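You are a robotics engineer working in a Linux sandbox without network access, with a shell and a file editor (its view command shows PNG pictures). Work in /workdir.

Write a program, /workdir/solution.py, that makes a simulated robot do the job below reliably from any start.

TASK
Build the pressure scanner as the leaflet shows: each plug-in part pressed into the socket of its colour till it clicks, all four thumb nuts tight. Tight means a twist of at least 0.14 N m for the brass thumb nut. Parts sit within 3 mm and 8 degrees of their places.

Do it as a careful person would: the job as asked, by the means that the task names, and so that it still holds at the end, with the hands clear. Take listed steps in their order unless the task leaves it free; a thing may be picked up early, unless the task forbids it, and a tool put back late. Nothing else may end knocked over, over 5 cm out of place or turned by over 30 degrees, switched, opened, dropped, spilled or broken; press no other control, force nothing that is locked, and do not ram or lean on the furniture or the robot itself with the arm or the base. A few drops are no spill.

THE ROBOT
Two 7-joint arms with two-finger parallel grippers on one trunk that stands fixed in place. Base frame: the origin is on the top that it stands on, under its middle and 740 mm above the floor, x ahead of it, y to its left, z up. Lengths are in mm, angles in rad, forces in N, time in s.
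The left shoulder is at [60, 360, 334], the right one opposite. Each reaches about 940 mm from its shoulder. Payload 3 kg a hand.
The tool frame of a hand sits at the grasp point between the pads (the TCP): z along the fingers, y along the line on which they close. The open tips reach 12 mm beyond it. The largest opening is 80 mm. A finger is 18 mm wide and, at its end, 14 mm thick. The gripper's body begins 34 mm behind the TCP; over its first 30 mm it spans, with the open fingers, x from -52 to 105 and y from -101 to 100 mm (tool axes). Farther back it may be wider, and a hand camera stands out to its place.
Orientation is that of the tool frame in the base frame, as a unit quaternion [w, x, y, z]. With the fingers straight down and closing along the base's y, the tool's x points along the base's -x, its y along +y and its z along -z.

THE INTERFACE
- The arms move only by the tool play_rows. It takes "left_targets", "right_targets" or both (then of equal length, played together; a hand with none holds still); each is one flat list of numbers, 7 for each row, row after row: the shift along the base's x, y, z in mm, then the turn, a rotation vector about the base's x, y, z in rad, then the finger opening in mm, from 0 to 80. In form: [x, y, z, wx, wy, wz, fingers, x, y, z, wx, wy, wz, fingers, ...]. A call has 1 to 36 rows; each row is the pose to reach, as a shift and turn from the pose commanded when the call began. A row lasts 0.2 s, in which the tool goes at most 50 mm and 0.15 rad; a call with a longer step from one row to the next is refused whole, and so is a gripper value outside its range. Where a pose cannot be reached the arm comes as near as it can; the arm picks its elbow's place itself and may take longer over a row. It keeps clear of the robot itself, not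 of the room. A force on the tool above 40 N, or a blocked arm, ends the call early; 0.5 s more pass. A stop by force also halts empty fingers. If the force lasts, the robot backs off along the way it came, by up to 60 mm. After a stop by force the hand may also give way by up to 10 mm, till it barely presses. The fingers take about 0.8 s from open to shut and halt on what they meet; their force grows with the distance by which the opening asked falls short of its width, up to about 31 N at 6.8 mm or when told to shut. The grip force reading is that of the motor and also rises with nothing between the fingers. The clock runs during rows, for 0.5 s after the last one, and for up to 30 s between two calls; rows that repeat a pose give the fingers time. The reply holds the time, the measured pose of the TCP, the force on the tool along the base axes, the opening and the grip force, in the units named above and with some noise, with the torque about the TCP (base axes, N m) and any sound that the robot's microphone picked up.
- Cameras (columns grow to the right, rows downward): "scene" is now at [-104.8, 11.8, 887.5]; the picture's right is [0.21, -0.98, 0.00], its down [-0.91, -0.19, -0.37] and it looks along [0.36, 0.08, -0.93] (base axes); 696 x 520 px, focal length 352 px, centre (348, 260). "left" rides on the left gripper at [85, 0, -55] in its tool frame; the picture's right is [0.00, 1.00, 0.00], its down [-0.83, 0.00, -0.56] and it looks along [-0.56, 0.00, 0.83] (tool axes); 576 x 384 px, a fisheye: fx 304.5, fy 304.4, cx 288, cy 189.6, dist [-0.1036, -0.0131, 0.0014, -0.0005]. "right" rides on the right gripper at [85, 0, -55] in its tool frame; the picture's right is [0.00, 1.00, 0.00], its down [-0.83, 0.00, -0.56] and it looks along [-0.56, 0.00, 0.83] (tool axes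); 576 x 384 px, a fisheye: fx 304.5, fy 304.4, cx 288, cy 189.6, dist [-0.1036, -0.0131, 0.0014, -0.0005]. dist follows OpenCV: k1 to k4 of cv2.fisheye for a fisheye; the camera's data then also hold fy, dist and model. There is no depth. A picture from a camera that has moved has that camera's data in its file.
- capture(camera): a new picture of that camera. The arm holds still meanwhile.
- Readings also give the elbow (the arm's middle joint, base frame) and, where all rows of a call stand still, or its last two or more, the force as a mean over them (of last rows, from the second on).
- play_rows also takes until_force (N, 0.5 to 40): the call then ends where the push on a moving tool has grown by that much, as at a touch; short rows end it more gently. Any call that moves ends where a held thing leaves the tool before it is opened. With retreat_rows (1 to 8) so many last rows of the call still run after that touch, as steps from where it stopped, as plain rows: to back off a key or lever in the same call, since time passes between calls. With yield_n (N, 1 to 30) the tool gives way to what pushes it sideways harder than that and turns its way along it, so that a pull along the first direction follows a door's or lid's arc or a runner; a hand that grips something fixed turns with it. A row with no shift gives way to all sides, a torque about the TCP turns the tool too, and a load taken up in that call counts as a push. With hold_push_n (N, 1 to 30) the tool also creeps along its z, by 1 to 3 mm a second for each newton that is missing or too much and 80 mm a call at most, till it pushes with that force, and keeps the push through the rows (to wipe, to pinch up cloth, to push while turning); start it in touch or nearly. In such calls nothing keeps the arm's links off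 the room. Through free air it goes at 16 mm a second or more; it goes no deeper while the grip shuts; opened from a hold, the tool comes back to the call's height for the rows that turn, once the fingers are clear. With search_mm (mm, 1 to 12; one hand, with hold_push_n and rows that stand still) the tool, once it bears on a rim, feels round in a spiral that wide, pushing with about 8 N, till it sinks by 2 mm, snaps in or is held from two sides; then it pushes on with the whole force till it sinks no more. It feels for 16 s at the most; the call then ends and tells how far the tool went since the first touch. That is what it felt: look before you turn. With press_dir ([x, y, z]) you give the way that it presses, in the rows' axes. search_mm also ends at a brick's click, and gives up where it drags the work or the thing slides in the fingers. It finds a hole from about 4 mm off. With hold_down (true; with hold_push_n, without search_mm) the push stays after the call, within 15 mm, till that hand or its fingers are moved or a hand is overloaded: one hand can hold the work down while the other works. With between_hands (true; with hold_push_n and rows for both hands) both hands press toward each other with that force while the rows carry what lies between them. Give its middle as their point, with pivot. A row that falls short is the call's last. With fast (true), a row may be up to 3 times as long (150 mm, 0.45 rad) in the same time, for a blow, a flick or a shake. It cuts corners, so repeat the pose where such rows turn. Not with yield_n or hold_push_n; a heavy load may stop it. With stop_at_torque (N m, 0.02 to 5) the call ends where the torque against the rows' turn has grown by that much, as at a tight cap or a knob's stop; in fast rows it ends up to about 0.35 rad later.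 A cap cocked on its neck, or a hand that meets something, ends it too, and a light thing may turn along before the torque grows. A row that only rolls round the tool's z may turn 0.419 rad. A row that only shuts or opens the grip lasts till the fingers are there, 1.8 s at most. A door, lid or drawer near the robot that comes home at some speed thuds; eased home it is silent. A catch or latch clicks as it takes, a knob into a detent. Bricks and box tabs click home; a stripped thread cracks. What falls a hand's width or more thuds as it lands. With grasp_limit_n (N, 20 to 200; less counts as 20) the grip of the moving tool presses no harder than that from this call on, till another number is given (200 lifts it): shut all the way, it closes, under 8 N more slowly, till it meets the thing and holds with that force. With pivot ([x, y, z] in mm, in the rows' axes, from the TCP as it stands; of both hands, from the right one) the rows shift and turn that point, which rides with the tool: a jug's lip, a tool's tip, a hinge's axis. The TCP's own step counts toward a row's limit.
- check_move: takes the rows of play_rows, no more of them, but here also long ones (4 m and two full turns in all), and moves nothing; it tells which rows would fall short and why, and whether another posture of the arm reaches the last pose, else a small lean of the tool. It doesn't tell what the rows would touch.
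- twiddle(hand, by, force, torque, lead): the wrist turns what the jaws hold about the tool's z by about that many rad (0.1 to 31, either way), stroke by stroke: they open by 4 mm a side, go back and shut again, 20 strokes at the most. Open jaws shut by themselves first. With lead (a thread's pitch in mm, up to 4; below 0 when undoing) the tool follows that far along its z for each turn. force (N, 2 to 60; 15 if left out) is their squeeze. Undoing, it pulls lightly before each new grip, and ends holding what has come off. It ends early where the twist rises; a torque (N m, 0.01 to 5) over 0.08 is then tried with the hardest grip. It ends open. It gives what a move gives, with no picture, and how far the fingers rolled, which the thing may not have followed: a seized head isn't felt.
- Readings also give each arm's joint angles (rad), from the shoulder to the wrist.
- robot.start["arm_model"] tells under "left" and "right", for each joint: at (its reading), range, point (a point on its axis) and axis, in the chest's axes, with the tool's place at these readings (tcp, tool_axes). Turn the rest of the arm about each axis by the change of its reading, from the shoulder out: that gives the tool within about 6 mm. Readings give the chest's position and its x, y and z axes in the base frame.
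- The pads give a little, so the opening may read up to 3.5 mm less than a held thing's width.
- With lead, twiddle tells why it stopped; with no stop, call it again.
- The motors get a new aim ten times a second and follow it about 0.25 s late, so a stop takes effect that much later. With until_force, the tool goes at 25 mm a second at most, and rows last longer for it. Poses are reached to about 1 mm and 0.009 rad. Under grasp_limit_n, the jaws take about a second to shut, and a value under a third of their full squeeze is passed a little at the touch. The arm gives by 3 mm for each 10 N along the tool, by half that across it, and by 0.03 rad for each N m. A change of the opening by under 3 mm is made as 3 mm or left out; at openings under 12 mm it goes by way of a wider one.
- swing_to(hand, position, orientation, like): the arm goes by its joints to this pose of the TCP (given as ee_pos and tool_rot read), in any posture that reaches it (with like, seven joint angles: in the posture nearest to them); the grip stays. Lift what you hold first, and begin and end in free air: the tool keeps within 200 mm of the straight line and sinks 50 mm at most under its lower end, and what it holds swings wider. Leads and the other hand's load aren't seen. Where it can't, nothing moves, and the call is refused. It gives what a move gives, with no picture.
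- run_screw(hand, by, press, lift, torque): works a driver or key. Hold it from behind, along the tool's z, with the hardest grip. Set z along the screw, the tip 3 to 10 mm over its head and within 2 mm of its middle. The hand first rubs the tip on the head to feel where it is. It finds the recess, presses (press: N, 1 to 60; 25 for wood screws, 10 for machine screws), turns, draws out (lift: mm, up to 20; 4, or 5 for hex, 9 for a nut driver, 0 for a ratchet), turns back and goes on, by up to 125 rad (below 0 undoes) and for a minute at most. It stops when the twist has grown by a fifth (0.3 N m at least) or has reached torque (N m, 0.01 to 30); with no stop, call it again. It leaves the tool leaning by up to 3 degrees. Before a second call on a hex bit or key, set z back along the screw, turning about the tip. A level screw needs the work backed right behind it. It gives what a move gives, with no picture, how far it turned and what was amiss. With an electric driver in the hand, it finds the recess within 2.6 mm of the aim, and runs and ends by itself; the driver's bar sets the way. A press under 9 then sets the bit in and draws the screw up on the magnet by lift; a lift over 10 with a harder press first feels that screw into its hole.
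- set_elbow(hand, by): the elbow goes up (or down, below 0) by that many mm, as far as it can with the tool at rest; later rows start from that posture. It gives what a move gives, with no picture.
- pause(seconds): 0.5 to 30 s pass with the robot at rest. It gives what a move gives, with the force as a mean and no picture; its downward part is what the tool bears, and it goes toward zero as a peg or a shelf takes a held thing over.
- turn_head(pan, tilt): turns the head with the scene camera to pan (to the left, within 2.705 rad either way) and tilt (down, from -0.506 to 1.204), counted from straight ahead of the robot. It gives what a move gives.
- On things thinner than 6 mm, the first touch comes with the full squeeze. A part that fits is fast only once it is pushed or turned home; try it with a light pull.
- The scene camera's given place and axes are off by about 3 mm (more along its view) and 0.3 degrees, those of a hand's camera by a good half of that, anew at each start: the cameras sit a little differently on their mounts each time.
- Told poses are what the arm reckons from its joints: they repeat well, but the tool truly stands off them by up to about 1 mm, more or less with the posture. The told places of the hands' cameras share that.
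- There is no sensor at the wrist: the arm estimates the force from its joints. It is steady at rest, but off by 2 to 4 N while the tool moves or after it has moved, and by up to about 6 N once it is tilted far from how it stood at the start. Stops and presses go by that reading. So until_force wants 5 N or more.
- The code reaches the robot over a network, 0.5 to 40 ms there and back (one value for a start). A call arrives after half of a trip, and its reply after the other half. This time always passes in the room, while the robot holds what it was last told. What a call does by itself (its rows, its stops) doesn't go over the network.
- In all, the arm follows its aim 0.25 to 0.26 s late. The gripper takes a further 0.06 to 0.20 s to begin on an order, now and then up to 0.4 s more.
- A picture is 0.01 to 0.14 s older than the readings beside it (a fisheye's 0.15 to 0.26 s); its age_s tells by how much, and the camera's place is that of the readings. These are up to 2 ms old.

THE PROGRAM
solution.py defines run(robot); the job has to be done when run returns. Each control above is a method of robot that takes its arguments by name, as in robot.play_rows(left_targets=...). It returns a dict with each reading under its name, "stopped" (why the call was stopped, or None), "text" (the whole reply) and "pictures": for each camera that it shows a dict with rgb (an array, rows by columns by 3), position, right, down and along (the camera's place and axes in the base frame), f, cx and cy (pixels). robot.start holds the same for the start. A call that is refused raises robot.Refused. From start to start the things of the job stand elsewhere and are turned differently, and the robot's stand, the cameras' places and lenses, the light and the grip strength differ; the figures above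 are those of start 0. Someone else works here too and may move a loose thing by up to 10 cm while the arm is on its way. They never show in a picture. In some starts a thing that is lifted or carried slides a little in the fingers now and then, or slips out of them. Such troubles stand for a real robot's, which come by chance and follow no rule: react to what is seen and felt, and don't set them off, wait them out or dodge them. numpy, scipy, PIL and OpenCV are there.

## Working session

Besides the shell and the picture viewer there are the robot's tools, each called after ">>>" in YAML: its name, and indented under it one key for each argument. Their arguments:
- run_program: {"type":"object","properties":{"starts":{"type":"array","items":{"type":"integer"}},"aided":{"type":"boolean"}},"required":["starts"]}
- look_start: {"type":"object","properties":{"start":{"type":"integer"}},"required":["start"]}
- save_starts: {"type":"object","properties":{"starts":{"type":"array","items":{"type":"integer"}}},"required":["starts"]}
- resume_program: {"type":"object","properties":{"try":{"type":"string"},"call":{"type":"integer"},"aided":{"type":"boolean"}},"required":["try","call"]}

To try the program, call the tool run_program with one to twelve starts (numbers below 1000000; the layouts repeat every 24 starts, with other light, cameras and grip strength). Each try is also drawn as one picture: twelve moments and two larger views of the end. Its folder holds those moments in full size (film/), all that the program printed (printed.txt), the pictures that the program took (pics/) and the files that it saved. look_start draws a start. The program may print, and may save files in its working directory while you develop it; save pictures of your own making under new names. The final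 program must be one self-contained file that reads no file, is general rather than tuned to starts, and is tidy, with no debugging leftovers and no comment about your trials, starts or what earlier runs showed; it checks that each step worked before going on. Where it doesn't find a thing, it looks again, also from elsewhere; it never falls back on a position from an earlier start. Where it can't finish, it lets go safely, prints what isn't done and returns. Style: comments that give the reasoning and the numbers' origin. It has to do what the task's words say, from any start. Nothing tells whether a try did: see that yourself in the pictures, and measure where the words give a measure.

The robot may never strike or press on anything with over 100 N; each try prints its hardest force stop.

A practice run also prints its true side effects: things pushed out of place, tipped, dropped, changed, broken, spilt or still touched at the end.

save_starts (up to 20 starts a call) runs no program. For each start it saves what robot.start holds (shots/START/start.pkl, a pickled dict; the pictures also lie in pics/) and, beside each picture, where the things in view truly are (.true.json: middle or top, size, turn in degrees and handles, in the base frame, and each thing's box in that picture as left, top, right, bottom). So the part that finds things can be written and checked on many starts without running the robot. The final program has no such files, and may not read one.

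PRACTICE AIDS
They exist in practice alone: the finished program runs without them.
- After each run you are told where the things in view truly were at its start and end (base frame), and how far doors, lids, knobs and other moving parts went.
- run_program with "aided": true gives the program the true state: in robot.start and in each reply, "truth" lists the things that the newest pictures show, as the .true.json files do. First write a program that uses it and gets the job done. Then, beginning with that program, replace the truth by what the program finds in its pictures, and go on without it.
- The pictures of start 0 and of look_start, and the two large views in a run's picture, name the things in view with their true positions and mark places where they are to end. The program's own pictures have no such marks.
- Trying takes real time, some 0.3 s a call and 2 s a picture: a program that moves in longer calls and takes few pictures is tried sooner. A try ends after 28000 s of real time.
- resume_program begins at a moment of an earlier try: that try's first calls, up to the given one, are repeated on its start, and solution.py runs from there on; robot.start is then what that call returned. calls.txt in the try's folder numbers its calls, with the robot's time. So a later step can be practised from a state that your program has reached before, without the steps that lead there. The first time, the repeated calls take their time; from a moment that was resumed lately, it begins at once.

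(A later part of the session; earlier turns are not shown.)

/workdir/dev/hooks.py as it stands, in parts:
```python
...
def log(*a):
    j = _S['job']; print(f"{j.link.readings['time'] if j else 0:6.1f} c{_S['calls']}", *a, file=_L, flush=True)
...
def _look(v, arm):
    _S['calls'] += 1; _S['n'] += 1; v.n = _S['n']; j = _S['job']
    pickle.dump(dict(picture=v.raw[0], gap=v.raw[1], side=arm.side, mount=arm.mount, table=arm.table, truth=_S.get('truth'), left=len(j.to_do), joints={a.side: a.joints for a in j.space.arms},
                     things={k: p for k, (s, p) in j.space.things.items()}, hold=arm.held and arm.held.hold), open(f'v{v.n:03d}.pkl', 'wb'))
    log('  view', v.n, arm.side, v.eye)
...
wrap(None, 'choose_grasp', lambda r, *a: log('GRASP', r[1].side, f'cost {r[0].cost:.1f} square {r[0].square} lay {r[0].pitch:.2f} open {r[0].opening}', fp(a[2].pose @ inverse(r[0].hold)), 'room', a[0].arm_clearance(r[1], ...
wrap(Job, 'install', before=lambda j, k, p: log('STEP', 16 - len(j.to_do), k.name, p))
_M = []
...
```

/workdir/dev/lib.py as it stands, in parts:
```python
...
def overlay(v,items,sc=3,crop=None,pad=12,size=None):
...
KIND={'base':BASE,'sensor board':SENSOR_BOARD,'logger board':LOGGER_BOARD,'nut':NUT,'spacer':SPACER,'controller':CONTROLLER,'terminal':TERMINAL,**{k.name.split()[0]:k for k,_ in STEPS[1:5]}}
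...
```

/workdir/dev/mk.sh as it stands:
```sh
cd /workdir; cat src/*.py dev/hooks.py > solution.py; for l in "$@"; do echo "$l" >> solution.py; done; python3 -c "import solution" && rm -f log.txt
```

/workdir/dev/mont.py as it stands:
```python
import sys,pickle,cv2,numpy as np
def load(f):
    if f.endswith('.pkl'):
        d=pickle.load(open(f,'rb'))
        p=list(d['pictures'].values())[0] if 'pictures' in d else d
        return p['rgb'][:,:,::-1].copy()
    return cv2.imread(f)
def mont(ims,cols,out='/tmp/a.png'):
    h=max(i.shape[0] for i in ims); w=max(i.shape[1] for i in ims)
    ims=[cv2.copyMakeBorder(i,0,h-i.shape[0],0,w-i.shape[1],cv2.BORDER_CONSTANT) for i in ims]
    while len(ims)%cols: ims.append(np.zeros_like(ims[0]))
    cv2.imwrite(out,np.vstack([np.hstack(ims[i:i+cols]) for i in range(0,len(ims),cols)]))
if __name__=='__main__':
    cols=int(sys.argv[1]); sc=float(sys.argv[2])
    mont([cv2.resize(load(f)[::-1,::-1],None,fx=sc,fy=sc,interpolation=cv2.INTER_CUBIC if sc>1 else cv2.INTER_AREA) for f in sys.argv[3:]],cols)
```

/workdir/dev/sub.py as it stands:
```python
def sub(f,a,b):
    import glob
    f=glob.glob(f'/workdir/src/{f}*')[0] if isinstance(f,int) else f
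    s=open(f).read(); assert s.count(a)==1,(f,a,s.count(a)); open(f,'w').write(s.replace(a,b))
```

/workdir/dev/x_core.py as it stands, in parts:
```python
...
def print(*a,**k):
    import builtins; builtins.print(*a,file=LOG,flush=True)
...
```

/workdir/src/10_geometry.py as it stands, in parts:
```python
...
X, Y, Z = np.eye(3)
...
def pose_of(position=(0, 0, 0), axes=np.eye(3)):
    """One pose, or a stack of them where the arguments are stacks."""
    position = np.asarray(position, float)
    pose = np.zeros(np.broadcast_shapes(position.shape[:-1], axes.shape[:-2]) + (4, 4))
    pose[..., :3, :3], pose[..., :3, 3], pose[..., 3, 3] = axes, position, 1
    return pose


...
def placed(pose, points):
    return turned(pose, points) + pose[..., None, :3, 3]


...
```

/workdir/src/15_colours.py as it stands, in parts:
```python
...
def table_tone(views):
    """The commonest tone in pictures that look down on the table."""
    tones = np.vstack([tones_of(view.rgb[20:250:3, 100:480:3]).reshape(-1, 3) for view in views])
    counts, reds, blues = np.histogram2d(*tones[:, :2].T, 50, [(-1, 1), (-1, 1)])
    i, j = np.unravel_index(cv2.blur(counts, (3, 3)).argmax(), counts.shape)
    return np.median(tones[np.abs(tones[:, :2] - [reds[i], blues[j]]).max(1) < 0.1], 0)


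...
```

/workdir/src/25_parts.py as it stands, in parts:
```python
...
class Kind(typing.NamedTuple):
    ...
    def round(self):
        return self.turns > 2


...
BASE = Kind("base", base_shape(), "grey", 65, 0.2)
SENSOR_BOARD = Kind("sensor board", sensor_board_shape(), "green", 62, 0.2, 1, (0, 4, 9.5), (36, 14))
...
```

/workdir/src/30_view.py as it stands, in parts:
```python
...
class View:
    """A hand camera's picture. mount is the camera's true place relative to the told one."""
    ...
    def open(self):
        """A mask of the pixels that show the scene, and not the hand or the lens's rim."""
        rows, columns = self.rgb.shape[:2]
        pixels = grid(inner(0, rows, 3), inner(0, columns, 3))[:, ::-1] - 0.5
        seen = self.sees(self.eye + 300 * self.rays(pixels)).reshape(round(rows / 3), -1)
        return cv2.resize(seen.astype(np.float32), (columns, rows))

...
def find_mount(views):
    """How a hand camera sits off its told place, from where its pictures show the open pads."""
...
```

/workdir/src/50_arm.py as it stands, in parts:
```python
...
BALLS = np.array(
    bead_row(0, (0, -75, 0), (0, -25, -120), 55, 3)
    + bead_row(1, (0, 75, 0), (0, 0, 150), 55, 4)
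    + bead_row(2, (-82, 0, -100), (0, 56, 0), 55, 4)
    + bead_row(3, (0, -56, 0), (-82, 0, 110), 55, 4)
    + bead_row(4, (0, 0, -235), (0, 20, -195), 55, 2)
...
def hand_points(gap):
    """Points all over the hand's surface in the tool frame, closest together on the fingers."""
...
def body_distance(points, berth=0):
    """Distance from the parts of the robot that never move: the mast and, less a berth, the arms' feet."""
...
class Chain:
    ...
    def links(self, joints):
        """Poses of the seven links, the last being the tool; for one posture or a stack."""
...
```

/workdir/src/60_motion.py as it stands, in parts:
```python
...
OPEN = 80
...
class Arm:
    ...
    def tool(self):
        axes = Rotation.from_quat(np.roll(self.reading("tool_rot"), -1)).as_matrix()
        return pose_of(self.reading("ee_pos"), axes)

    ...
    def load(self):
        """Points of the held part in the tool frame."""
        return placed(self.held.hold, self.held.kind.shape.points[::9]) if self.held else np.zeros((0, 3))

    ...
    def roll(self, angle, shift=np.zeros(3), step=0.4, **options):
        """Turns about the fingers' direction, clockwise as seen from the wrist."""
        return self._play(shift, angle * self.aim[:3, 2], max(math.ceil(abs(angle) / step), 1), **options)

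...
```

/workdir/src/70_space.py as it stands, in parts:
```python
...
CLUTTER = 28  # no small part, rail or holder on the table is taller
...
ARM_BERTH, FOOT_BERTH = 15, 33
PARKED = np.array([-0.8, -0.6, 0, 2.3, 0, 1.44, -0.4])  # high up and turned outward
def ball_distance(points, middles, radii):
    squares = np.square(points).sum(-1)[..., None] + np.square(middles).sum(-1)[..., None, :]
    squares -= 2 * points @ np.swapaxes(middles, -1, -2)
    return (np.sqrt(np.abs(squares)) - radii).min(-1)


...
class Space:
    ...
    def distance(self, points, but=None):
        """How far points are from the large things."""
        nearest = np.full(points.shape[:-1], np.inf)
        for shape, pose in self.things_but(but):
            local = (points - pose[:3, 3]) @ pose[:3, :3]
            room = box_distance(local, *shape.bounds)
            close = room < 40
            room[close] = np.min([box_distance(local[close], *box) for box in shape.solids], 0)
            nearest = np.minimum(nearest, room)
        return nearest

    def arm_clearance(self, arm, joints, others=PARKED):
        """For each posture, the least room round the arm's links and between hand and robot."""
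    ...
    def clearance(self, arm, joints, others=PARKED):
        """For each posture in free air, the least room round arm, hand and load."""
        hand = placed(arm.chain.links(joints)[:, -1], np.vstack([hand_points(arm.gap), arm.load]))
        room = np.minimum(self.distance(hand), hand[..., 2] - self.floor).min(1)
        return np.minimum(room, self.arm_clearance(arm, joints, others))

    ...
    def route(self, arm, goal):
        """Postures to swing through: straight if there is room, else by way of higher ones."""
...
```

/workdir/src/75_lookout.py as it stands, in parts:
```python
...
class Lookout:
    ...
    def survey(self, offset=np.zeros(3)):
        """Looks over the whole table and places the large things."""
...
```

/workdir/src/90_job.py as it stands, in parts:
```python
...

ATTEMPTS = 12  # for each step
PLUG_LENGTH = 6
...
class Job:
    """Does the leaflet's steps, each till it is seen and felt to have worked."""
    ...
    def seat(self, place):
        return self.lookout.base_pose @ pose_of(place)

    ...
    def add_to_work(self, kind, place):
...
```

>>> run_program:
  starts: [1,5]
  aided: true

```text
start 1: the program ran to its end; ended at 26 s after 20 calls; force stops 0; side effects: none; picture: runs/024_start1/film.png
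truly, at the start (base frame, mm): scanner base middle [300.0, -80.0, 28.0], turned -90.0 degrees; sensor board middle [150.0, 168.0, 8.0], turned 116.0 degrees; logger board middle [454.0, 215.0, 6.0], turned -89.0 degrees; steel spacer middle [334.0, -181.0, 10.0], turned 55.0 degrees; steel spacer middle [406.0, -111.0, 10.0], turned 121.0 degrees; steel spacer middle [395.0, -444.0, 10.0], turned -155.0 degrees; yellow pressure sensor middle [78.0, -230.0, 12.0], turned -24.0 degrees; blue pressure sensor middle [254.0, 22.0, 12.0], turned -84.0 degrees; white pressure sensor middle [421.0, -151.0, 12.0], turned -166.0 degrees; controller module middle [418.0, -261.0, 8.0], turned 32.0 degrees; terminal block middle [34.0, -175.0, 10.0], turned 89.0 degrees; brass thumb nut middle [187.0, -159.0, 6.0], turned 92.0 degrees; brass thumb nut middle [95.0, 1.0, 6.0], turned -155.0 degrees; brass thumb nut middle [178.0, -223.0, 6.0], turned -172.0 degrees; brass thumb nut middle [410.0, -192.0, 6.0], turned -9.0 degrees; leaflet middle [584.0, -122.0, 133.0], turned -82.0 degrees
truly, at the end (base frame, mm): scanner base middle [300.0, -80.0, 28.0], turned -90.0 degrees; sensor board middle [150.0, 168.0, 8.0], turned 116.0 degrees; logger board middle [454.0, 215.0, 6.0], turned -89.0 degrees; steel spacer middle [334.0, -181.0, 10.0], turned 55.0 degrees; steel spacer middle [76.0, -111.0, 10.0], turned 119.0 degrees; steel spacer middle [406.0, -111.0, 10.0], turned 121.0 degrees; steel spacer middle [395.0, -444.0, 10.0], turned -155.0 degrees; red pressure sensor middle [56.0, -72.0, 12.0], turned 145.0 degrees; yellow pressure sensor middle [78.0, -230.0, 12.0], turned -24.0 degrees; blue pressure sensor middle [254.0, 22.0, 12.0], turned -84.0 degrees; white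 pressure sensor middle [421.0, -151.0, 12.0], turned -166.0 degrees; controller module middle [418.0, -261.0, 8.0], turned 32.0 degrees; terminal block middle [34.0, -175.0, 10.0], turned 89.0 degrees; brass thumb nut middle [187.0, -159.0, 6.0], turned 92.0 degrees; brass thumb nut middle [95.0, 1.0, 6.0], turned -155.0 degrees; brass thumb nut middle [178.0, -223.0, 6.0], turned -172.0 degrees
Trying again: there is no free way for the arm.
Trying again: there is no free way for the arm.
Trying again: there is no free way for the arm.
Trying again: there is no free way for the arm.
Trying again: there is no free way for the arm.
Trying again: there is no free way for the arm.
Trying again: there is no free way for the arm.
Trying again: there is no free way for the arm.
Trying again: there is no free way for the arm.
Trying again: there is no free way for the arm.
Trying again: there is no free way for the arm.
Trying again: there is no free way for the arm.
Stopped, as there were too many setbacks. Not done: sensor board, white sensor, blue sensor.
Trying again: there is no free way for the arm.
Trying again: there is no free way for the arm.
Trying again: there is no free way for the arm.
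Trying again: there is no free way for the arm.
Trying again: there is no free way for the arm.
Trying again: there is no free way for the arm.
Trying again: there is no free way for the arm.
Trying again: there is no free way for the arm.
Trying again: there is no free way for the arm.
Trying again: there is no free way for the arm.
Trying again: there is no free way for the arm.
Trying again: there is no free way for the arm.

start 5: the program ran to its end; ended at 28 s after 20 calls; force stops 0; side effects: none; picture: runs/024_start5/film.png
truly, at the start (base frame, mm): scanner base middle [344.0, -33.0, 28.0], turned 30.0 degrees; sensor board middle [155.0, 126.0, 16.0], turned -4.0 degrees; logger board middle [440.0, 234.0, 6.0], turned -26.0 degrees; steel spacer middle [189.0, -160.0, 10.0], turned 43.0 degrees; steel spacer middle [85.0, -220.0, 10.0], turned 25.0 degrees; steel spacer middle [206.0, -384.0, 10.0], turned 112.0 degrees; steel spacer middle [37.0, -111.0, 10.0], turned 5.0 degrees; red pressure sensor middle [170.0, -119.0, 12.0], turned -3.0 degrees; yellow pressure sensor middle [385.0, -393.0, 12.0], turned 145.0 degrees; blue pressure sensor middle [395.0, -142.0, 12.0], turned -82.0 degrees; white pressure sensor middle [386.0, -458.0, 12.0], turned -163.0 degrees; controller module middle [284.0, -466.0, 8.0], turned 67.0 degrees; terminal block middle [425.0, -350.0, 10.0], turned -56.0 degrees; brass thumb nut middle [159.0, -233.0, 6.0], turned -94.0 degrees; brass thumb nut middle [394.0, -190.0, 6.0], turned 43.0 degrees; brass thumb nut middle [415.0, -279.0, 6.0], turned 171.0 degrees
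truly, at the end (base frame, mm): scanner base middle [344.0, -33.0, 28.0], turned 30.0 degrees; sensor board middle [155.0, 126.0, 16.0], turned -4.0 degrees; logger board middle [440.0, 234.0, 6.0], turned -26.0 degrees; steel spacer middle [189.0, -160.0, 10.0], turned 43.0 degrees; steel spacer middle [85.0, -220.0, 10.0], turned 25.0 degrees; steel spacer middle [206.0, -384.0, 10.0], turned 112.0 degrees; steel spacer middle [37.0, -111.0, 10.0], turned 5.0 degrees; red pressure sensor middle [170.0, -119.0, 12.0], turned -3.0 degrees; yellow pressure sensor middle [385.0, -393.0, 12.0], turned 145.0 degrees; blue pressure sensor middle [395.0, -142.0, 12.0], turned -82.0 degrees; white pressure sensor middle [386.0, -458.0, 12.0], turned -163.0 degrees; controller module middle [284.0, -466.0, 8.0], turned 67.0 degrees; terminal block middle [425.0, -350.0, 10.0], turned -56.0 degrees; brass thumb nut middle [159.0, -233.0, 6.0], turned -94.0 degrees; brass thumb nut middle [394.0, -190.0, 6.0], turned 43.0 degrees; brass thumb nut middle [415.0, -279.0, 6.0], turned 171.0 degrees
Trying again: there is no free way for the arm.
Trying again: there is no free way for the arm.
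Trying again: there is no free way for the arm.
Trying again: there is no free way for the arm.
Trying again: there is no free way for the arm.
Trying again: there is no free way for the arm.
Trying again: there is no free way for the arm.
Trying again: there is no free way for the arm.
Trying again: there is no free way for the arm.
Trying again: there is no free way for the arm.
Trying again: there is no free way for the arm.
Trying again: there is no free way for the arm.
Stopped, as there were too many setbacks. Not done: sensor board, white sensor, blue sensor.
Trying again: there is no free way for the arm.
Trying again: there is no free way for the arm.
Trying again: there is no free way for the arm.
Trying again: there is no free way for the arm.
Trying again: there is no free way for the arm.
Trying again: there is no free way for the arm.
Trying again: there is no free way for the arm.
Trying again: there is no free way for the arm.
Trying again: there is no free way for the arm.
Trying again: there is no free way for the arm.
Trying again: there is no free way for the arm.
Trying again: there is no free way for the arm.
```

```bash
cd /workdir; ls runs/024_start1; head -40 runs/024_start1/log.txt
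```

```text
calls.txt
film
film.png
log.txt
pics
printed.txt
solution.py
v001.pkl
v002.pkl
v003.pkl
v004.pkl
v005.pkl
v006.pkl
v007.pkl
   1.3 c1    . play_ r [ 399.4 -536.9  345.5] F [0.  0.  0.1] gap 80.0   
   2.0 c2    . play_ r [ 399.4 -536.9  345.5] F [-0.1  0.1  0.1] gap 80.0   
   2.9 c3    . play_ l [ 548.9 -107.3  339.9] F [-0.2  0.7  0.1] gap 80.0   
   3.6 c4    . play_ l [ 539.4 -107.1  339.7] F [0.4 0.1 0.2] gap 80.0   
   6.9 c5    . swing l [318.7 625.1 466.9] F [-0.7  0.2  0.5] gap 80.0   
   8.4 c6    . swing r [ 208.7 -532.3  316. ] F [ 1.2 -0.6  0.5] gap 80.0   
   8.4 c7   view 1 right [ 170.5 -521.7  411. ]
  10.8 c8    . swing r [ 469.1 -407.8  316.7] F [ 0.1  0.5 -0.4] gap 80.0   
  10.8 c9   view 2 right [ 431.5 -420.5  410.3]
  12.9 c10    . swing r [ 469.1 -107.4  316.1] F [-1.1  0.4  0.8] gap 80.0   
  12.9 c11   view 3 right [ 430.6 -120.2  409.9]
  15.5 c12    . swing r [ 208.2 -157.9  316. ] F [-0.9  0.2  0.2] gap 80.0   
  15.5 c13   view 4 right [ 170.5 -169.9  410.2]
  19.2 c14    . swing r [ 317.2 -625.3  466.4] F [0.1 0.6 0. ] gap 80.0   
  21.0 c15    . swing l [439.4 411.  316.5] F [-0.8 -0.3  0.8] gap 80.0   
  21.0 c16   view 5 left [404.  400.2 409.6]
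  23.2 c17    . swing l [469.7 116.7 316.7] F [0.1 1.  0.4] gap 80.0   
  23.2 c18   view 6 left [433.8 129.5 409.8]
  25.7 c19    . swing l [208.7 157.8 316.9] F [-0.9 -0.1  2.4] gap 80.0   
  25.7 c20   view 7 left [173.3 169.9 409.6]
  25.7 c20   fit base [3, 4, 6] q0.49 e0.61 c0.80 [301.1 -79.6  -0.3] yaw -90 tilt 0.1
  25.7 c20   fit sensor board [7, 6, 4] q0.42 e0.65 c0.64 [148.8 167.1  -0.3] yaw 116 tilt 0.1
  25.7 c20   fit logger board [6, 5, 7] q0.53 e0.72 c0.74 [454.9 216.7  -0.1] yaw -89 tilt 0.1
  25.7 c20 STEP 13 sensor board (0, 0, 21)
  25.7 c20 !! install Setback there is no free way for the arm
  25.7 c20 STEP 13 sensor board (0, 0, 21)
  25.7 c20 !! install Setback there is no free way for the arm
  25.7 c20 STEP 13 sensor board (0, 0, 21)
  25.7 c20 !! install Setback there is no free way for the arm
  25.7 c20 STEP 13 sensor board (0, 0, 21)
  25.7 c20 !! install Setback there is no free way for the arm
  25.7 c20 STEP 13 sensor board (0, 0, 21)
  25.7 c20 !! install Setback there is no free way for the arm
  25.7 c20 STEP 13 sensor board (0, 0, 21)
  25.7 c20 !! install Setback there is no free way for the arm
  25.7 c20 STEP 13 sensor board (0, 0, 21)
  25.7 c20 !! install Setback there is no free way for the arm
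  25.7 c20 STEP 13 sensor board (0, 0, 21)
  25.7 c20 !! install Setback there is no free way for the arm
  25.7 c20 STEP 13 sensor board (0, 0, 21)
```

```bash
cd /workdir && cat >> dev/lib.py <<'E'
def rd(run): return run if os.path.isdir(run) else sorted(glob.glob(f'/workdir/runs/{run}'.replace('_','_start')))[-1]
def vd(run,n): return pickle.load(open(f'{rd(run)}/v{n:03d}.pkl','rb'))
def V(run,n):
    d=vd(run,n)
    if d['table'] is None:
        vs=[View(vd(run,k)['picture'],80) for k in range(1,8) if vd(run,k)['side']==d['side']]; d['mount'],d['table']=find_mount(vs),table_tone(vs)
    v=View(d['picture'],d['gap'],d['mount'],d['table']); v.n=n; return v
def job_at(run,n):
    """The job's state at view n."""
    d=vd(run,n); st=pickle.load(open('/workdir/shots/0/start.pkl','rb'))
    class R: start=st
    j=Job(R)
    for a in j.space.arms:
        q=st[a.side+'_joint angles']=d['joints'][a.side]; T=a.chain.links(q)[-1]; st[a.side+'_ee_pos']=T[:3,3]; st[a.side+'_tool_rot']=np.roll(Rotation.from_matrix(T[:3,:3]).as_quat(),1); a.aim=a.tool
    st[d['side']+'_finger_gap']=d['gap']; j.arm=[a for a in j.space.arms if a.side==d['side']][0]
    it=iter([V(run,k) for k in range(1,8)]); la=j.lookout.look_at; j.lookout.look_at=lambda *a,**k: next(it)
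    for a in j.space.arms: a.table=0
    j.lookout.survey(); j.lookout.look_at=la
    for _ in range(d.get('done',0)): j.add_to_work(*j.to_do.pop(0))
    for k in list(j.space.things):
        if k in d['things']: j.space.things[k]=j.space.things[k][0],d['things'][k]
        elif d['things']: del j.space.things[k]
    return j
E
sed -i 's/left=len(j.to_do), joints/done=len(STEPS)-len(j.to_do), joints/; s/16 - len(j.to_do)/len(STEPS) - len(j.to_do)/' dev/hooks.py
cat > /tmp/p.py <<'E'
exec(open('/workdir/dev/lib.py').read())
j=job_at('024_1',7); sp=j.space; r,l=sp.arms
print({k:p[:3,3] for k,(s,p) in sp.things.items()})
Q=np.linspace(l.joints,PARKED,12); print(sp.clearance(l,Q,r.joints),sp.arm_clearance(l,Q,r.joints))
print(sp.things['room'][0].solids)
print(sp.route(l,PARKED))
E
python3 /tmp/p.py
```

```text
{'leaflet': array([ 485.64, -132.37,    0.  ]), 'base': array([301.11, -79.61,  -0.29]), 'sensor board': array([148.77, 167.07,  -0.31]), 'logger board': array([454.95, 216.65,  -0.06]), 'room': array([0., 0., 0.])}
[ 10.71   9.69   1.92  -6.43 -12.51  22.03  23.42  26.43 -12.92  -7.34   0.17   9.34] [ 10.71   9.69   1.92  -6.43 -12.51  22.03  23.42  26.43 -12.92  -7.34   0.17   9.34]
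[[[  695.64 -2000.       0.  ]
  [ 1695.64  2000.    2000.  ]]

 [[  200.     370.39     0.  ]
  [ 1200.    1370.39    60.  ]]

 [[  400.     470.39     0.  ]
  [ 1400.    1470.39   270.  ]]]Traceback (most recent call last):
  File "/tmp/p.py", line 6, in <module>
    print(sp.route(l,PARKED))
          ~~~~~~~~^^^^^^^^^^
  File "/workdir/src/70_space.py", line 111, in route
    raise Setback("there is no free way for the arm")
Setback: there is no free way for the arm
```

```bash
cd /workdir && cat >> dev/lib.py <<'E'
def parts_of_clearance(self,arm,joints,others=PARKED):
    balls, radii, inner_links = arm.chain.balls(joints), BALLS[:, 4], BALLS[:, 0] < 2
    hand = placed(arm.chain.links(joints)[:, -1], hand_points(OPEN / 2)[::-3]); chain = self.other(arm).chain
    other = np.vstack([chain.balls(others), placed(chain.links(others)[-1], -70 * Z[None])]), np.append(radii, 125)
    outer = balls[:, ~inner_links]
    for n,r in dict(things=self.distance(outer)-radii[~inner_links],floor=outer[..., 2] - CLUTTER - radii[~inner_links],bb=body_distance(outer, ARM_BERTH) - radii[~inner_links],hb=body_distance(hand, FOOT_BERTH),bo=ball_distance(balls, *other) - radii - ARM_BERTH,ho=ball_distance(hand, *other) - ARM_BERTH,hs=ball_distance(hand, balls[:, inner_links], radii[inner_links]) - ARM_BERTH,ht=self.distance(hand)).items(): print(n,r.min(1).round(0),r.argmin(1))
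E
cat > /tmp/p.py <<'E'
exec(open('/workdir/dev/lib.py').read())
j=job_at('024_1',7); sp=j.space; r,l=sp.arms
Q=np.linspace(l.joints,PARKED,12); parts_of_clearance(sp,l,Q); print(Q[[0,-1]], l.chain.links(Q)[:,-1,:3,3])
E
python3 /tmp/p.py
```

```text
things [ 11.  10.   2.  -6. -13.  22.  23.  26. -13.  -7.   0.   9.] [11 10  9  9  9  8  8  8  9  9  9  9]
floor [356. 370. 385. 400. 415. 431. 431. 431. 431. 430. 430. 429.] [19 19 19 19 19 19  0  0  0  0  0  0]
bb [193. 193. 192. 192. 192. 192. 191. 191. 191. 189. 185. 184.] [0 0 0 0 0 0 0 0 0 3 3 3]
hb [138. 154. 171. 188. 206. 224. 235. 246. 259. 272. 286. 301.] [152 152 152 152 152 152   9   9   9   9   9   9]
bo [289. 324. 358. 391. 426. 420. 407. 394. 382. 373. 365. 359.] [20 20 19 19 19 10 10 10 10 10 10 10]
ho [302. 335. 375. 422. 472. 524. 577. 628. 666. 702. 733. 759.] [92 44 44 44 44 44 44 43 43 43  2  2]
hs [140. 148. 156. 165. 176. 187. 199. 212. 226. 241. 250. 261.] [9 9 9 9 9 9 9 9 9 9 9 9]
ht [ 46. 239. 207. 177. 155. 142. 123. 118. 133. 152. 172. 195.] [  8  69  69  69  69  72 192 192 192 192 142 142]
[[ 0.65 -0.57  0.08  2.63  0.27  1.64  0.34]
 [-0.8  -0.6   0.    2.3   0.    1.44 -0.4 ]] [[208.86 157.69 316.78]
 [248.88 176.93 326.93]
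 [285.99 203.52 337.81]
 [318.85 236.95 349.42]
 [346.24 276.51 361.73]
 [367.07 321.25 374.75]
 [380.39 370.02 388.47]
 [385.48 421.53 402.85]
 [381.85 474.32 417.9 ]
 [369.26 526.89 433.58]
 [347.73 577.67 449.88]
 [317.58 625.11 466.77]]
```

```bash
cd /workdir && cat > /tmp/e.py <<'E'
exec(open('/workdir/dev/sub.py').read())
sub(70,"close = room < 40\n","close = room < 90  # farther off, the bounds tell enough\n")
E
python3 /tmp/e.py; sed -i 's/^ATTEMPTS = 12/ATTEMPTS = 12/' src/90_job.py; cat >> dev/hooks.py <<'E'
_print = print
def print(*a, **k):
    if 'file' in k: return _print(*a, **k)
    log('PRINT', *a)
    if a != _S.get('last'): _print(*a)
    _S['last'] = a
E
sh dev/mk.sh "STEPS=STEPS[:3]" "ATTEMPTS=3"
```

```text
(no output)
```

>>> run_program:
  starts: [5]
  aided: true

```text
start 5: the program ran to its end; ended at 144 s after 85 calls; force stops 0; side effects: none; picture: runs/025_start5/film.png
truly, at the start (base frame, mm): scanner base middle [344.0, -33.0, 28.0], turned 30.0 degrees; sensor board middle [155.0, 126.0, 16.0], turned -4.0 degrees; logger board middle [440.0, 234.0, 6.0], turned -26.0 degrees; steel spacer middle [189.0, -160.0, 10.0], turned 43.0 degrees; steel spacer middle [85.0, -220.0, 10.0], turned 25.0 degrees; steel spacer middle [206.0, -384.0, 10.0], turned 112.0 degrees; steel spacer middle [37.0, -111.0, 10.0], turned 5.0 degrees; red pressure sensor middle [170.0, -119.0, 12.0], turned -3.0 degrees; yellow pressure sensor middle [385.0, -393.0, 12.0], turned 145.0 degrees; blue pressure sensor middle [395.0, -142.0, 12.0], turned -82.0 degrees; white pressure sensor middle [386.0, -458.0, 12.0], turned -163.0 degrees; controller module middle [284.0, -466.0, 8.0], turned 67.0 degrees; terminal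 block middle [425.0, -350.0, 10.0], turned -56.0 degrees; brass thumb nut middle [159.0, -233.0, 6.0], turned -94.0 degrees; brass thumb nut middle [394.0, -190.0, 6.0], turned 43.0 degrees; brass thumb nut middle [415.0, -279.0, 6.0], turned 171.0 degrees
truly, at the end (base frame, mm): scanner base middle [344.0, -33.0, 28.0], turned 30.0 degrees; sensor board middle [345.0, -33.0, 29.0], turned 30.0 degrees; logger board middle [440.0, 234.0, 6.0], turned -26.0 degrees; steel spacer middle [189.0, -160.0, 10.0], turned 43.0 degrees; steel spacer middle [85.0, -220.0, 10.0], turned 25.0 degrees; steel spacer middle [206.0, -384.0, 10.0], turned 112.0 degrees; steel spacer middle [37.0, -111.0, 10.0], turned 5.0 degrees; red pressure sensor middle [170.0, -119.0, 12.0], turned -3.0 degrees; yellow pressure sensor middle [385.0, -393.0, 12.0], turned 145.0 degrees; blue pressure sensor middle [395.0, -142.0, 12.0], turned -82.0 degrees; white pressure sensor middle [464.0, -492.0, 9.0], turned 165.0 degrees; controller module middle [284.0, -466.0, 8.0], turned 67.0 degrees; terminal block middle [425.0, -350.0, 10.0], turned -56.0 degrees; brass thumb nut middle [159.0, -233.0, 6.0], turned -94.0 degrees; brass thumb nut middle [394.0, -190.0, 6.0], turned 43.0 degrees; brass thumb nut middle [415.0, -279.0, 6.0], turned 171.0 degrees
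Trying again: the sensor board is not seen in its place.
Trying again: the white sensor did not go home.
Stopped, as there were too many setbacks. Not done: white sensor, blue sensor.
```

```bash
cd /workdir; tail -n +21 runs/025_start5/log.txt | cut -c1-200
```

```text
  27.7 c20   fit base [3, 6, 4] q0.44 e0.58 c0.77 [344.9 -32.5   0.1] yaw 30 tilt 0.3
  27.7 c20   fit sensor board [7, 6, 4] q0.37 e0.58 c0.64 [157.  125.5  10.7] yaw -4 tilt 6.6
  27.7 c20   fit logger board [6, 5, 7] q0.33 e0.50 c0.66 [438.  233.8   0. ] yaw -26 tilt 0.1
  27.7 c20 STEP 0 sensor board (0, 0, 21)
  36.5 c21    . swing l [176.8 103.6 148.6] F [ 0.3 -0.1 -1. ] gap 79.9   
  36.5 c22   view 8 left [150.2 130.2 241.2]
  40.8 c23    . swing l [317.3 625.3 466.8] F [-0.5  0.  -0.8] gap 79.9   
  44.6 c24    . swing r [186.4 102.8 130.9] F [ 1.1 -1.2 -1.1] gap 79.9   
  44.6 c25   view 9 right [246.8  43.7 185.2]
  44.6 c25   fit sensor board [8, 9] q0.42 e0.67 c0.63 [156.1 126.9   9.1] yaw -4 tilt 6.2
  44.6 c25 GRASP right cost 0.0 square True lay 0.00 open 22.0 [154.7 131.1  24.5] yaw -4 tilt 173.8 room [26.2]
  48.1 c26    . play_ r [186.9 102.8 131.1] F [ 1.1 -1.1 -1.1] gap 21.8   
  49.4 c27    . swing r [155.1 130.9  74.9] F [ 1.4 -0.2  0.2] gap 21.8   
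  49.4 c28   view 10 right [233.6 126.  137.6]
  49.4 c28   fit sensor board [8, 9, 10] q0.43 e0.69 c0.62 [155.7 126.6   8.6] yaw -4 tilt 6.1
  50.9 c29    . play_ r [154.9 131.1  52.2] F [ 0.5 -1.2  0.4] gap 21.8   
  53.4 c30    . play_ r [154.8 131.1  24.2] F [ 0.3 -1.1 -0.8] gap 21.8 {'until_force': 6}  
  54.3 c31    . play_ r [154.8 131.1  24.3] F [ 0.3 -1.2 -0.6] gap 13.5   
  55.8 c32    . play_ r [155.  130.1  74. ] F [ 0.6 -1.4 -1.2] gap 13.5   
  57.7 c33    . swing r [304.3  26.2 105.8] F [ 0.9 -0.3 -1.7] gap 13.5   
  59.5 c34    . swing r [ 395.4 -118.6   85.4] F [ 0.2 -0.5 -1.7] gap 13.5   
  59.5 c35   view 11 right [468.6 -75.6 139.7]
  59.5 c35   hold [ 0.4 -0.   0.6] [ 0.1 -0.   0.2] | plain q0.30 e0.63 c0.47 | slid q0.30 e0.63 c0.47 [ 0.4 -0.   0.6] [0.2 0.  0.3]
  59.5 c35   work True q0.55 e0.66 c0.84 [343.7 -33.    0.2] yaw 30 tilt 0.4
  62.3 c36    . play_ r [342.2 -29.1  85.9] F [ 0.6 -0.3 -0.6] gap 13.5   
  62.3 c36   insert at [341.7 -29.5  37.3] yaw 30 tilt 179.9
  63.1 c37    . play_ r [341.8 -29.1  78.7] F [ 0.5 -0.9 -0.3] gap 13.5   
  68.0 c38    . play_ r [342.6 -29.5  37.5] F [ 0.3 -2.5  5.8] gap 13.5 {'until_force': 6}  
  68.7 c39    . play_ r [342.7 -29.4  37.5] F [ 0.3 -2.6  5.8] gap 13.5   
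  68.7 c39   INSERTED off [1.  0.1 0.2]
  70.2 c40    . play_ r [342.7 -29.4  37.5] F [ 0.9 -0.7 -0.7] gap 18.5   
  71.3 c41    . play_ r [341.9 -29.5  75. ] F [ 0.7 -0.6 -0.2] gap 18.5   
  71.3 c42   view 12 right [415.1  13.9 128.9]
  71.3 c42   work True q0.35 e0.38 c0.91 [346.2 -30.3   0. ] yaw 31 tilt 0.0
  71.3 c42 !! check_fitted Setback the sensor board is not seen in its place
  71.3 c42 PRINT Trying again: the sensor board is not seen in its place.
  71.3 c42 STEP 0 sensor board (0, 0, 21)
  76.7 c43    . swing r [360.3   4.8 164.7] F [ 1.4  0.7 -1.6] gap 18.5   
  76.7 c44   view 13 right [345.5 -31.4 258. ]
  79.4 c45    . swing r [308.7 -30.7 147.1] F [ 1.1 -0.3 -0.4] gap 18.5   
  79.4 c46   view 14 right [231.1 -62.5 201.6]
  79.4 c46   fit sensor board [13, 14] q0.49 e0.60 c0.81 [345.2 -31.6  21.1] yaw 30 tilt 0.1
  79.4 c46   seated True q0.49 e0.60 c0.81 [-1.5 -0.7  0.1] yaw -1 tilt 0.1
  79.4 c46 DONE sensor board
  79.4 c46 STEP 1 white sensor (48, -32, 24.3)
  84.0 c47    . swing r [ 426.9 -457.1  103. ] F [-0.8  1.2 -0.6] gap 18.5   
  84.0 c48   view 15 right [ 387.6 -455.9  196.5]
  88.5 c49    . swing r [ 390.1 -463.9   93.7] F [ 1.2 -0.8 -0.8] gap 18.5   
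  88.5 c50   view 16 right [ 422.9 -541.7  147.8]
  88.5 c50   fit white sensor [15, 16] q0.69 e0.82 c0.85 [ 386.2 -457.4   -0. ] yaw 17 tilt 0.0
  88.5 c50 GRASP right cost 0.0 square True lay 0.00 open 26.0 [ 386.2 -457.4   19.5] yaw -163 tilt 180.0 room [66.6]
  91.0 c51    . play_ r [ 390.1 -463.9   93.7] F [ 1.2 -0.8 -0.8] gap 26.4   
  93.9 c52    . swing r [ 386.6 -457.3   70. ] F [ 0.1 -0.6 -0.5] gap 26.4   
  93.9 c53   view 17 right [ 306. -482.  124.]
  93.9 c53   fit white sensor [15, 16, 17] q0.59 e0.72 c0.83 [ 386.8 -457.3    0.1] yaw 17 tilt 0.0
  95.4 c54    . play_ r [ 386.6 -457.4   47.6] F [-1.1 -0.5  0. ] gap 26.4   
  97.9 c55    . play_ r [ 387.1 -457.2   19.8] F [ 1.  -0.9 -0.3] gap 26.4 {'until_force': 6}  
  98.8 c56    . play_ r [ 387.1 -457.2   19.8] F [ 1.2 -0.9 -0.2] gap 17.2   
 100.3 c57    . play_ r [ 386.8 -457.2   69.4] F [ 0.  -0.7 -1.6] gap 17.2   
 103.2 c58    . swing r [404.2 -33.8  89. ] F [ 0.9 -0.3 -1.9] gap 17.2   
 103.2 c59   view 18 right [331.3 -76.3 143. ]
 103.2 c59   hold [-3.2 -0.   3. ] [0.2 0.3 0.6] | plain q0.28 e0.46 c0.60 | slid q0.38 e0.66 c0.58 [-3.2 -0.   3. ] [0.2 0.3 0.6]
 103.2 c59   work True q0.39 e0.61 c0.64 [344.9 -31.7   0. ] yaw 30 tilt 0.0
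 105.8 c60    . play_ r [399.6 -37.1  91.4] F [ 1.1 -0.9 -0.8] gap 17.2   
 105.8 c60   insert at [399.9 -37.   47. ] yaw -150 tilt 179.6
 106.8 c61    . play_ r [400.5 -36.9  60.7] F [ 1.4 -0.4 -1.2] gap 17.2   
 108.9 c62    . play_ r [400.5 -37.3  49.7] F [-0.3  0.4 -0.5] gap 17.2 {'until_force': 6} STOP stopped in row 8 (right hand): the force on the tool changed by as much as was asked; the commanded pose
 110.4 c63    . play_ r [402.  -36.3  47.9] F [-1.2 -5.1 26.7] gap 17.2 {'hold_push_n': 29}  
 110.4 c63 !! insert Setback the white sensor did not go home
 110.4 c63 PRINT Trying again: the white sensor did not go home.
 112.7 c64    . play_ r [399.7 -36.7  78.6] F [ 1.4 -0.5 -0.6] gap 17.2 {'until_force': 6}  
 112.7 c64 STEP 1 white sensor (48, -32, 24.3)
 113.5 c65    . swing r [400.2 -37.1  91.5] F [ 1.4 -1.2 -1.6] gap 17.2   
 113.5 c66   view 19 right [327.1 -79.7 145.2]
 113.5 c66   hold [-2.3  0.1  0.7] [0.3 2.3 0. ] | plain q0.31 e0.48 c0.66 | slid q0.36 e0.58 c0.62 [-2.3  0.1  0.7] [0.3 2.3 0. ]
 113.5 c66   work True q0.36 e0.60 c0.59 [344.5 -31.8   0.1] yaw 30 tilt 0.1
 115.2 c67    . play_ r [396.9 -38.9  92.9] F [ 0.5 -0.7  0. ] gap 17.2   
 115.2 c67   insert at [397.3 -38.7  47.5] yaw -150 tilt 177.3
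 116.3 c68    . play_ r [397.8 -38.8  60.4] F [ 0.1 -0.4 -0.3] gap 17.2   
 118.6 c69    . play_ r [397.8 -38.3  48.3] F [-0.3 -0.6  0.2] gap 17.2 {'until_force': 6} STOP stopped in row 8 (right hand): the force on the tool changed by as much as was asked; the commanded pose
 120.1 c70    . play_ r [398.1 -38.1  48.2] F [-5.2 -8.1 28.1] gap 17.2 {'hold_push_n': 29}  
 120.1 c70 !! insert Setback the white sensor did not go home
 120.1 c70 PRINT Trying again: the white sensor did not go home.
 122.4 c71    . play_ r [396.7 -38.8  78.9] F [ 0.9 -0.5 -1.1] gap 17.2 {'until_force': 6}  
 122.4 c71 STEP 1 white sensor (48, -32, 24.3)
 123.2 c72    . swing r [397.2 -38.9  92.3] F [ 1.4 -0.6 -0.3] gap 17.2   
 123.2 c73   view 20 right [322.2 -82.8 142.8]
 123.2 c73   hold [-0.1 -0.   0.1] [-0.  -0.1  0. ] | plain q0.36 e0.57 c0.64 | slid q0.40 e0.64 c0.62 [ 0.4 -0.1 -0.7] [-0.1  3.7 -0. ]
 123.2 c73   work True q0.38 e0.59 c0.64 [344.3 -31.9   0.2] yaw 30 tilt 0.1
 124.9 c74    . play_ r [397.3 -38.8  92.3] F [ 1.4 -0.5 -0.3] gap 17.2   
 124.9 c74   insert at [397.  -38.8  47.5] yaw -149 tilt 177.4
 126.0 c75    . play_ r [396.8 -38.7  60.2] F [ 1.3 -0.1  0.7] gap 17.2   
 128.3 c76    . play_ r [397.3 -38.2  48.6] F [ 1.5 -0.5 -0.7] gap 17.2 {'until_force': 6} STOP stopped in row 8 (right hand): the force on the tool changed by as much as was asked; the commanded pose
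 129.8 c77    . play_ r [397.5 -38.1  48.4] F [-5.7 -5.4 27.8] gap 17.2 {'hold_push_n': 29}  
 129.8 c77 !! insert Setback the white sensor did not go home
 129.8 c77 PRINT Trying again: the white sensor did not go home.
 132.1 c78    . play_ r [396.7 -38.8  78.1] F [ 0.6 -0.3 -1.2] gap 17.2 {'until_force': 6}  
 132.1 c78 PRINT Stopped, as there were too many setbacks. Not done: white sensor, blue sensor.
 134.6 c79    . swing r [ 470.3 -474.    73.5] F [ 1.4 -0.1 -1.5] gap 17.2   
 135.3 c80    . play_ r [ 470.1 -474.    53.4] F [-0.1 -0.7 -0.9] gap 17.2   
 138.4 c81    . play_ r [ 470.7 -473.2   23.7] F [0.4 0.5 0.2] gap 17.2 {'until_force': 6}  
 139.2 c82    . play_ r [ 470.6 -473.1   23.7] F [0.4 0.5 0.1] gap 17.2   
 140.1 c83    . play_ r [ 470.6 -473.1   23.7] F [0.4 0.5 0.1] gap 30.4   
 141.4 c84    . play_ r [ 470.3 -473.4   74. ] F [ 0.9  0.1 -1.3] gap 30.4   
 143.6 c85    . swing r [ 317.  -624.7  467.2] F [-0.5 -0.2 -0.8] gap 30.4   
 143.6 c85 END
```

```bash
cd /workdir && cat dev/mont.py; cat > /tmp/p.py <<'E'
exec(open('/workdir/dev/lib.py').read())
r='025_5'; v=V(r,18); d=vd(r,18); k=KIND['white']; j=job_at(r,18)
g=v.tool@d['hold']; h2=v.tool@vd(r,19)['hold']
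v12=V(r,12); j12=job_at(r,12)
mont([overlay(v,[(j.lookout.work.shape,j.lookout.base_pose)],sc=1.4),overlay(v12,[(BASE.shape,j12.lookout.base_pose),(SENSOR_BOARD.shape,j12.seat((0,0,21)))],sc=1.4),overlay(v,[(k.shape,g)],crop=1,size=530),overlay(v,[(k.shape,h2)],crop=1,size=530)],2)
E
python3 /tmp/p.py
```

```text
import sys,pickle,cv2,numpy as np
def load(f):
    if f.endswith('.pkl'):
        d=pickle.load(open(f,'rb'))
        p=list(d['pictures'].values())[0] if 'pictures' in d else d
        return p['rgb'][:,:,::-1].copy()
    return cv2.imread(f)
def mont(ims,cols,out='/tmp/a.png'):
    h=max(i.shape[0] for i in ims); w=max(i.shape[1] for i in ims)
    ims=[cv2.copyMakeBorder(i,0,h-i.shape[0],0,w-i.shape[1],cv2.BORDER_CONSTANT) for i in ims]
    while len(ims)%cols: ims.append(np.zeros_like(ims[0]))
    cv2.imwrite(out,np.vstack([np.hstack(ims[i:i+cols]) for i in range(0,len(ims),cols)]))
if __name__=='__main__':
    cols=int(sys.argv[1]); sc=float(sys.argv[2])
    mont([cv2.resize(load(f)[::-1,::-1],None,fx=sc,fy=sc,interpolation=cv2.INTER_CUBIC if sc>1 else cv2.INTER_AREA) for f in sys.argv[3:]],cols)
```

View /tmp/a.png

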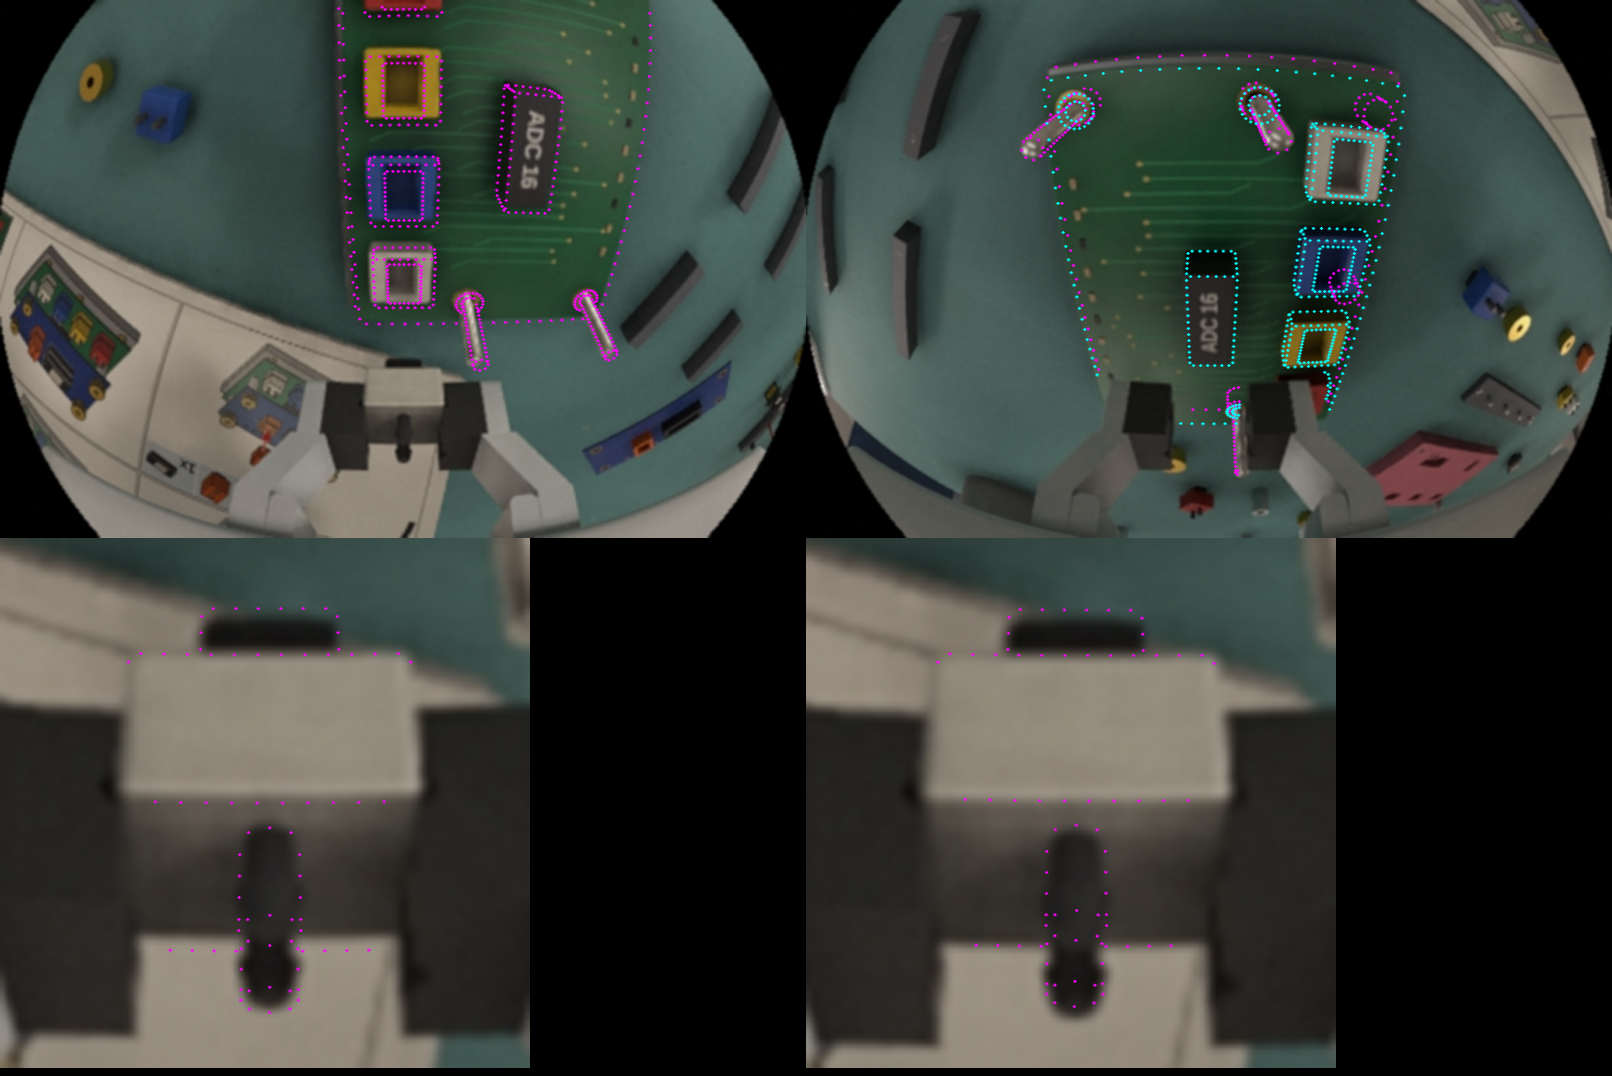

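```bash
cd /workdir && ls runs/025_start5/film; cat > /tmp/p.py <<'E'
exec(open('/workdir/dev/lib.py').read())
r='025_5'; v=V(r,2); im=overlay(v,[(KIND['white'].shape,pose_of([470,-473,0]))],sc=1.4)
fs=sorted(glob.glob(rd(r)+'/film/*'))
mont([im,cv2.resize(cv2.imread(fs[-1]),None,fx=.8,fy=.8)],2)
E
python3 /tmp/p.py
```

```text
00_0s.png
01_12s.png
02_23s.png
03_36s.png
04_50s.png
05_62s.png
06_77s.png
07_91s.png
08_103s.png
09_115s.png
10_130s.png
11_144s.png
```

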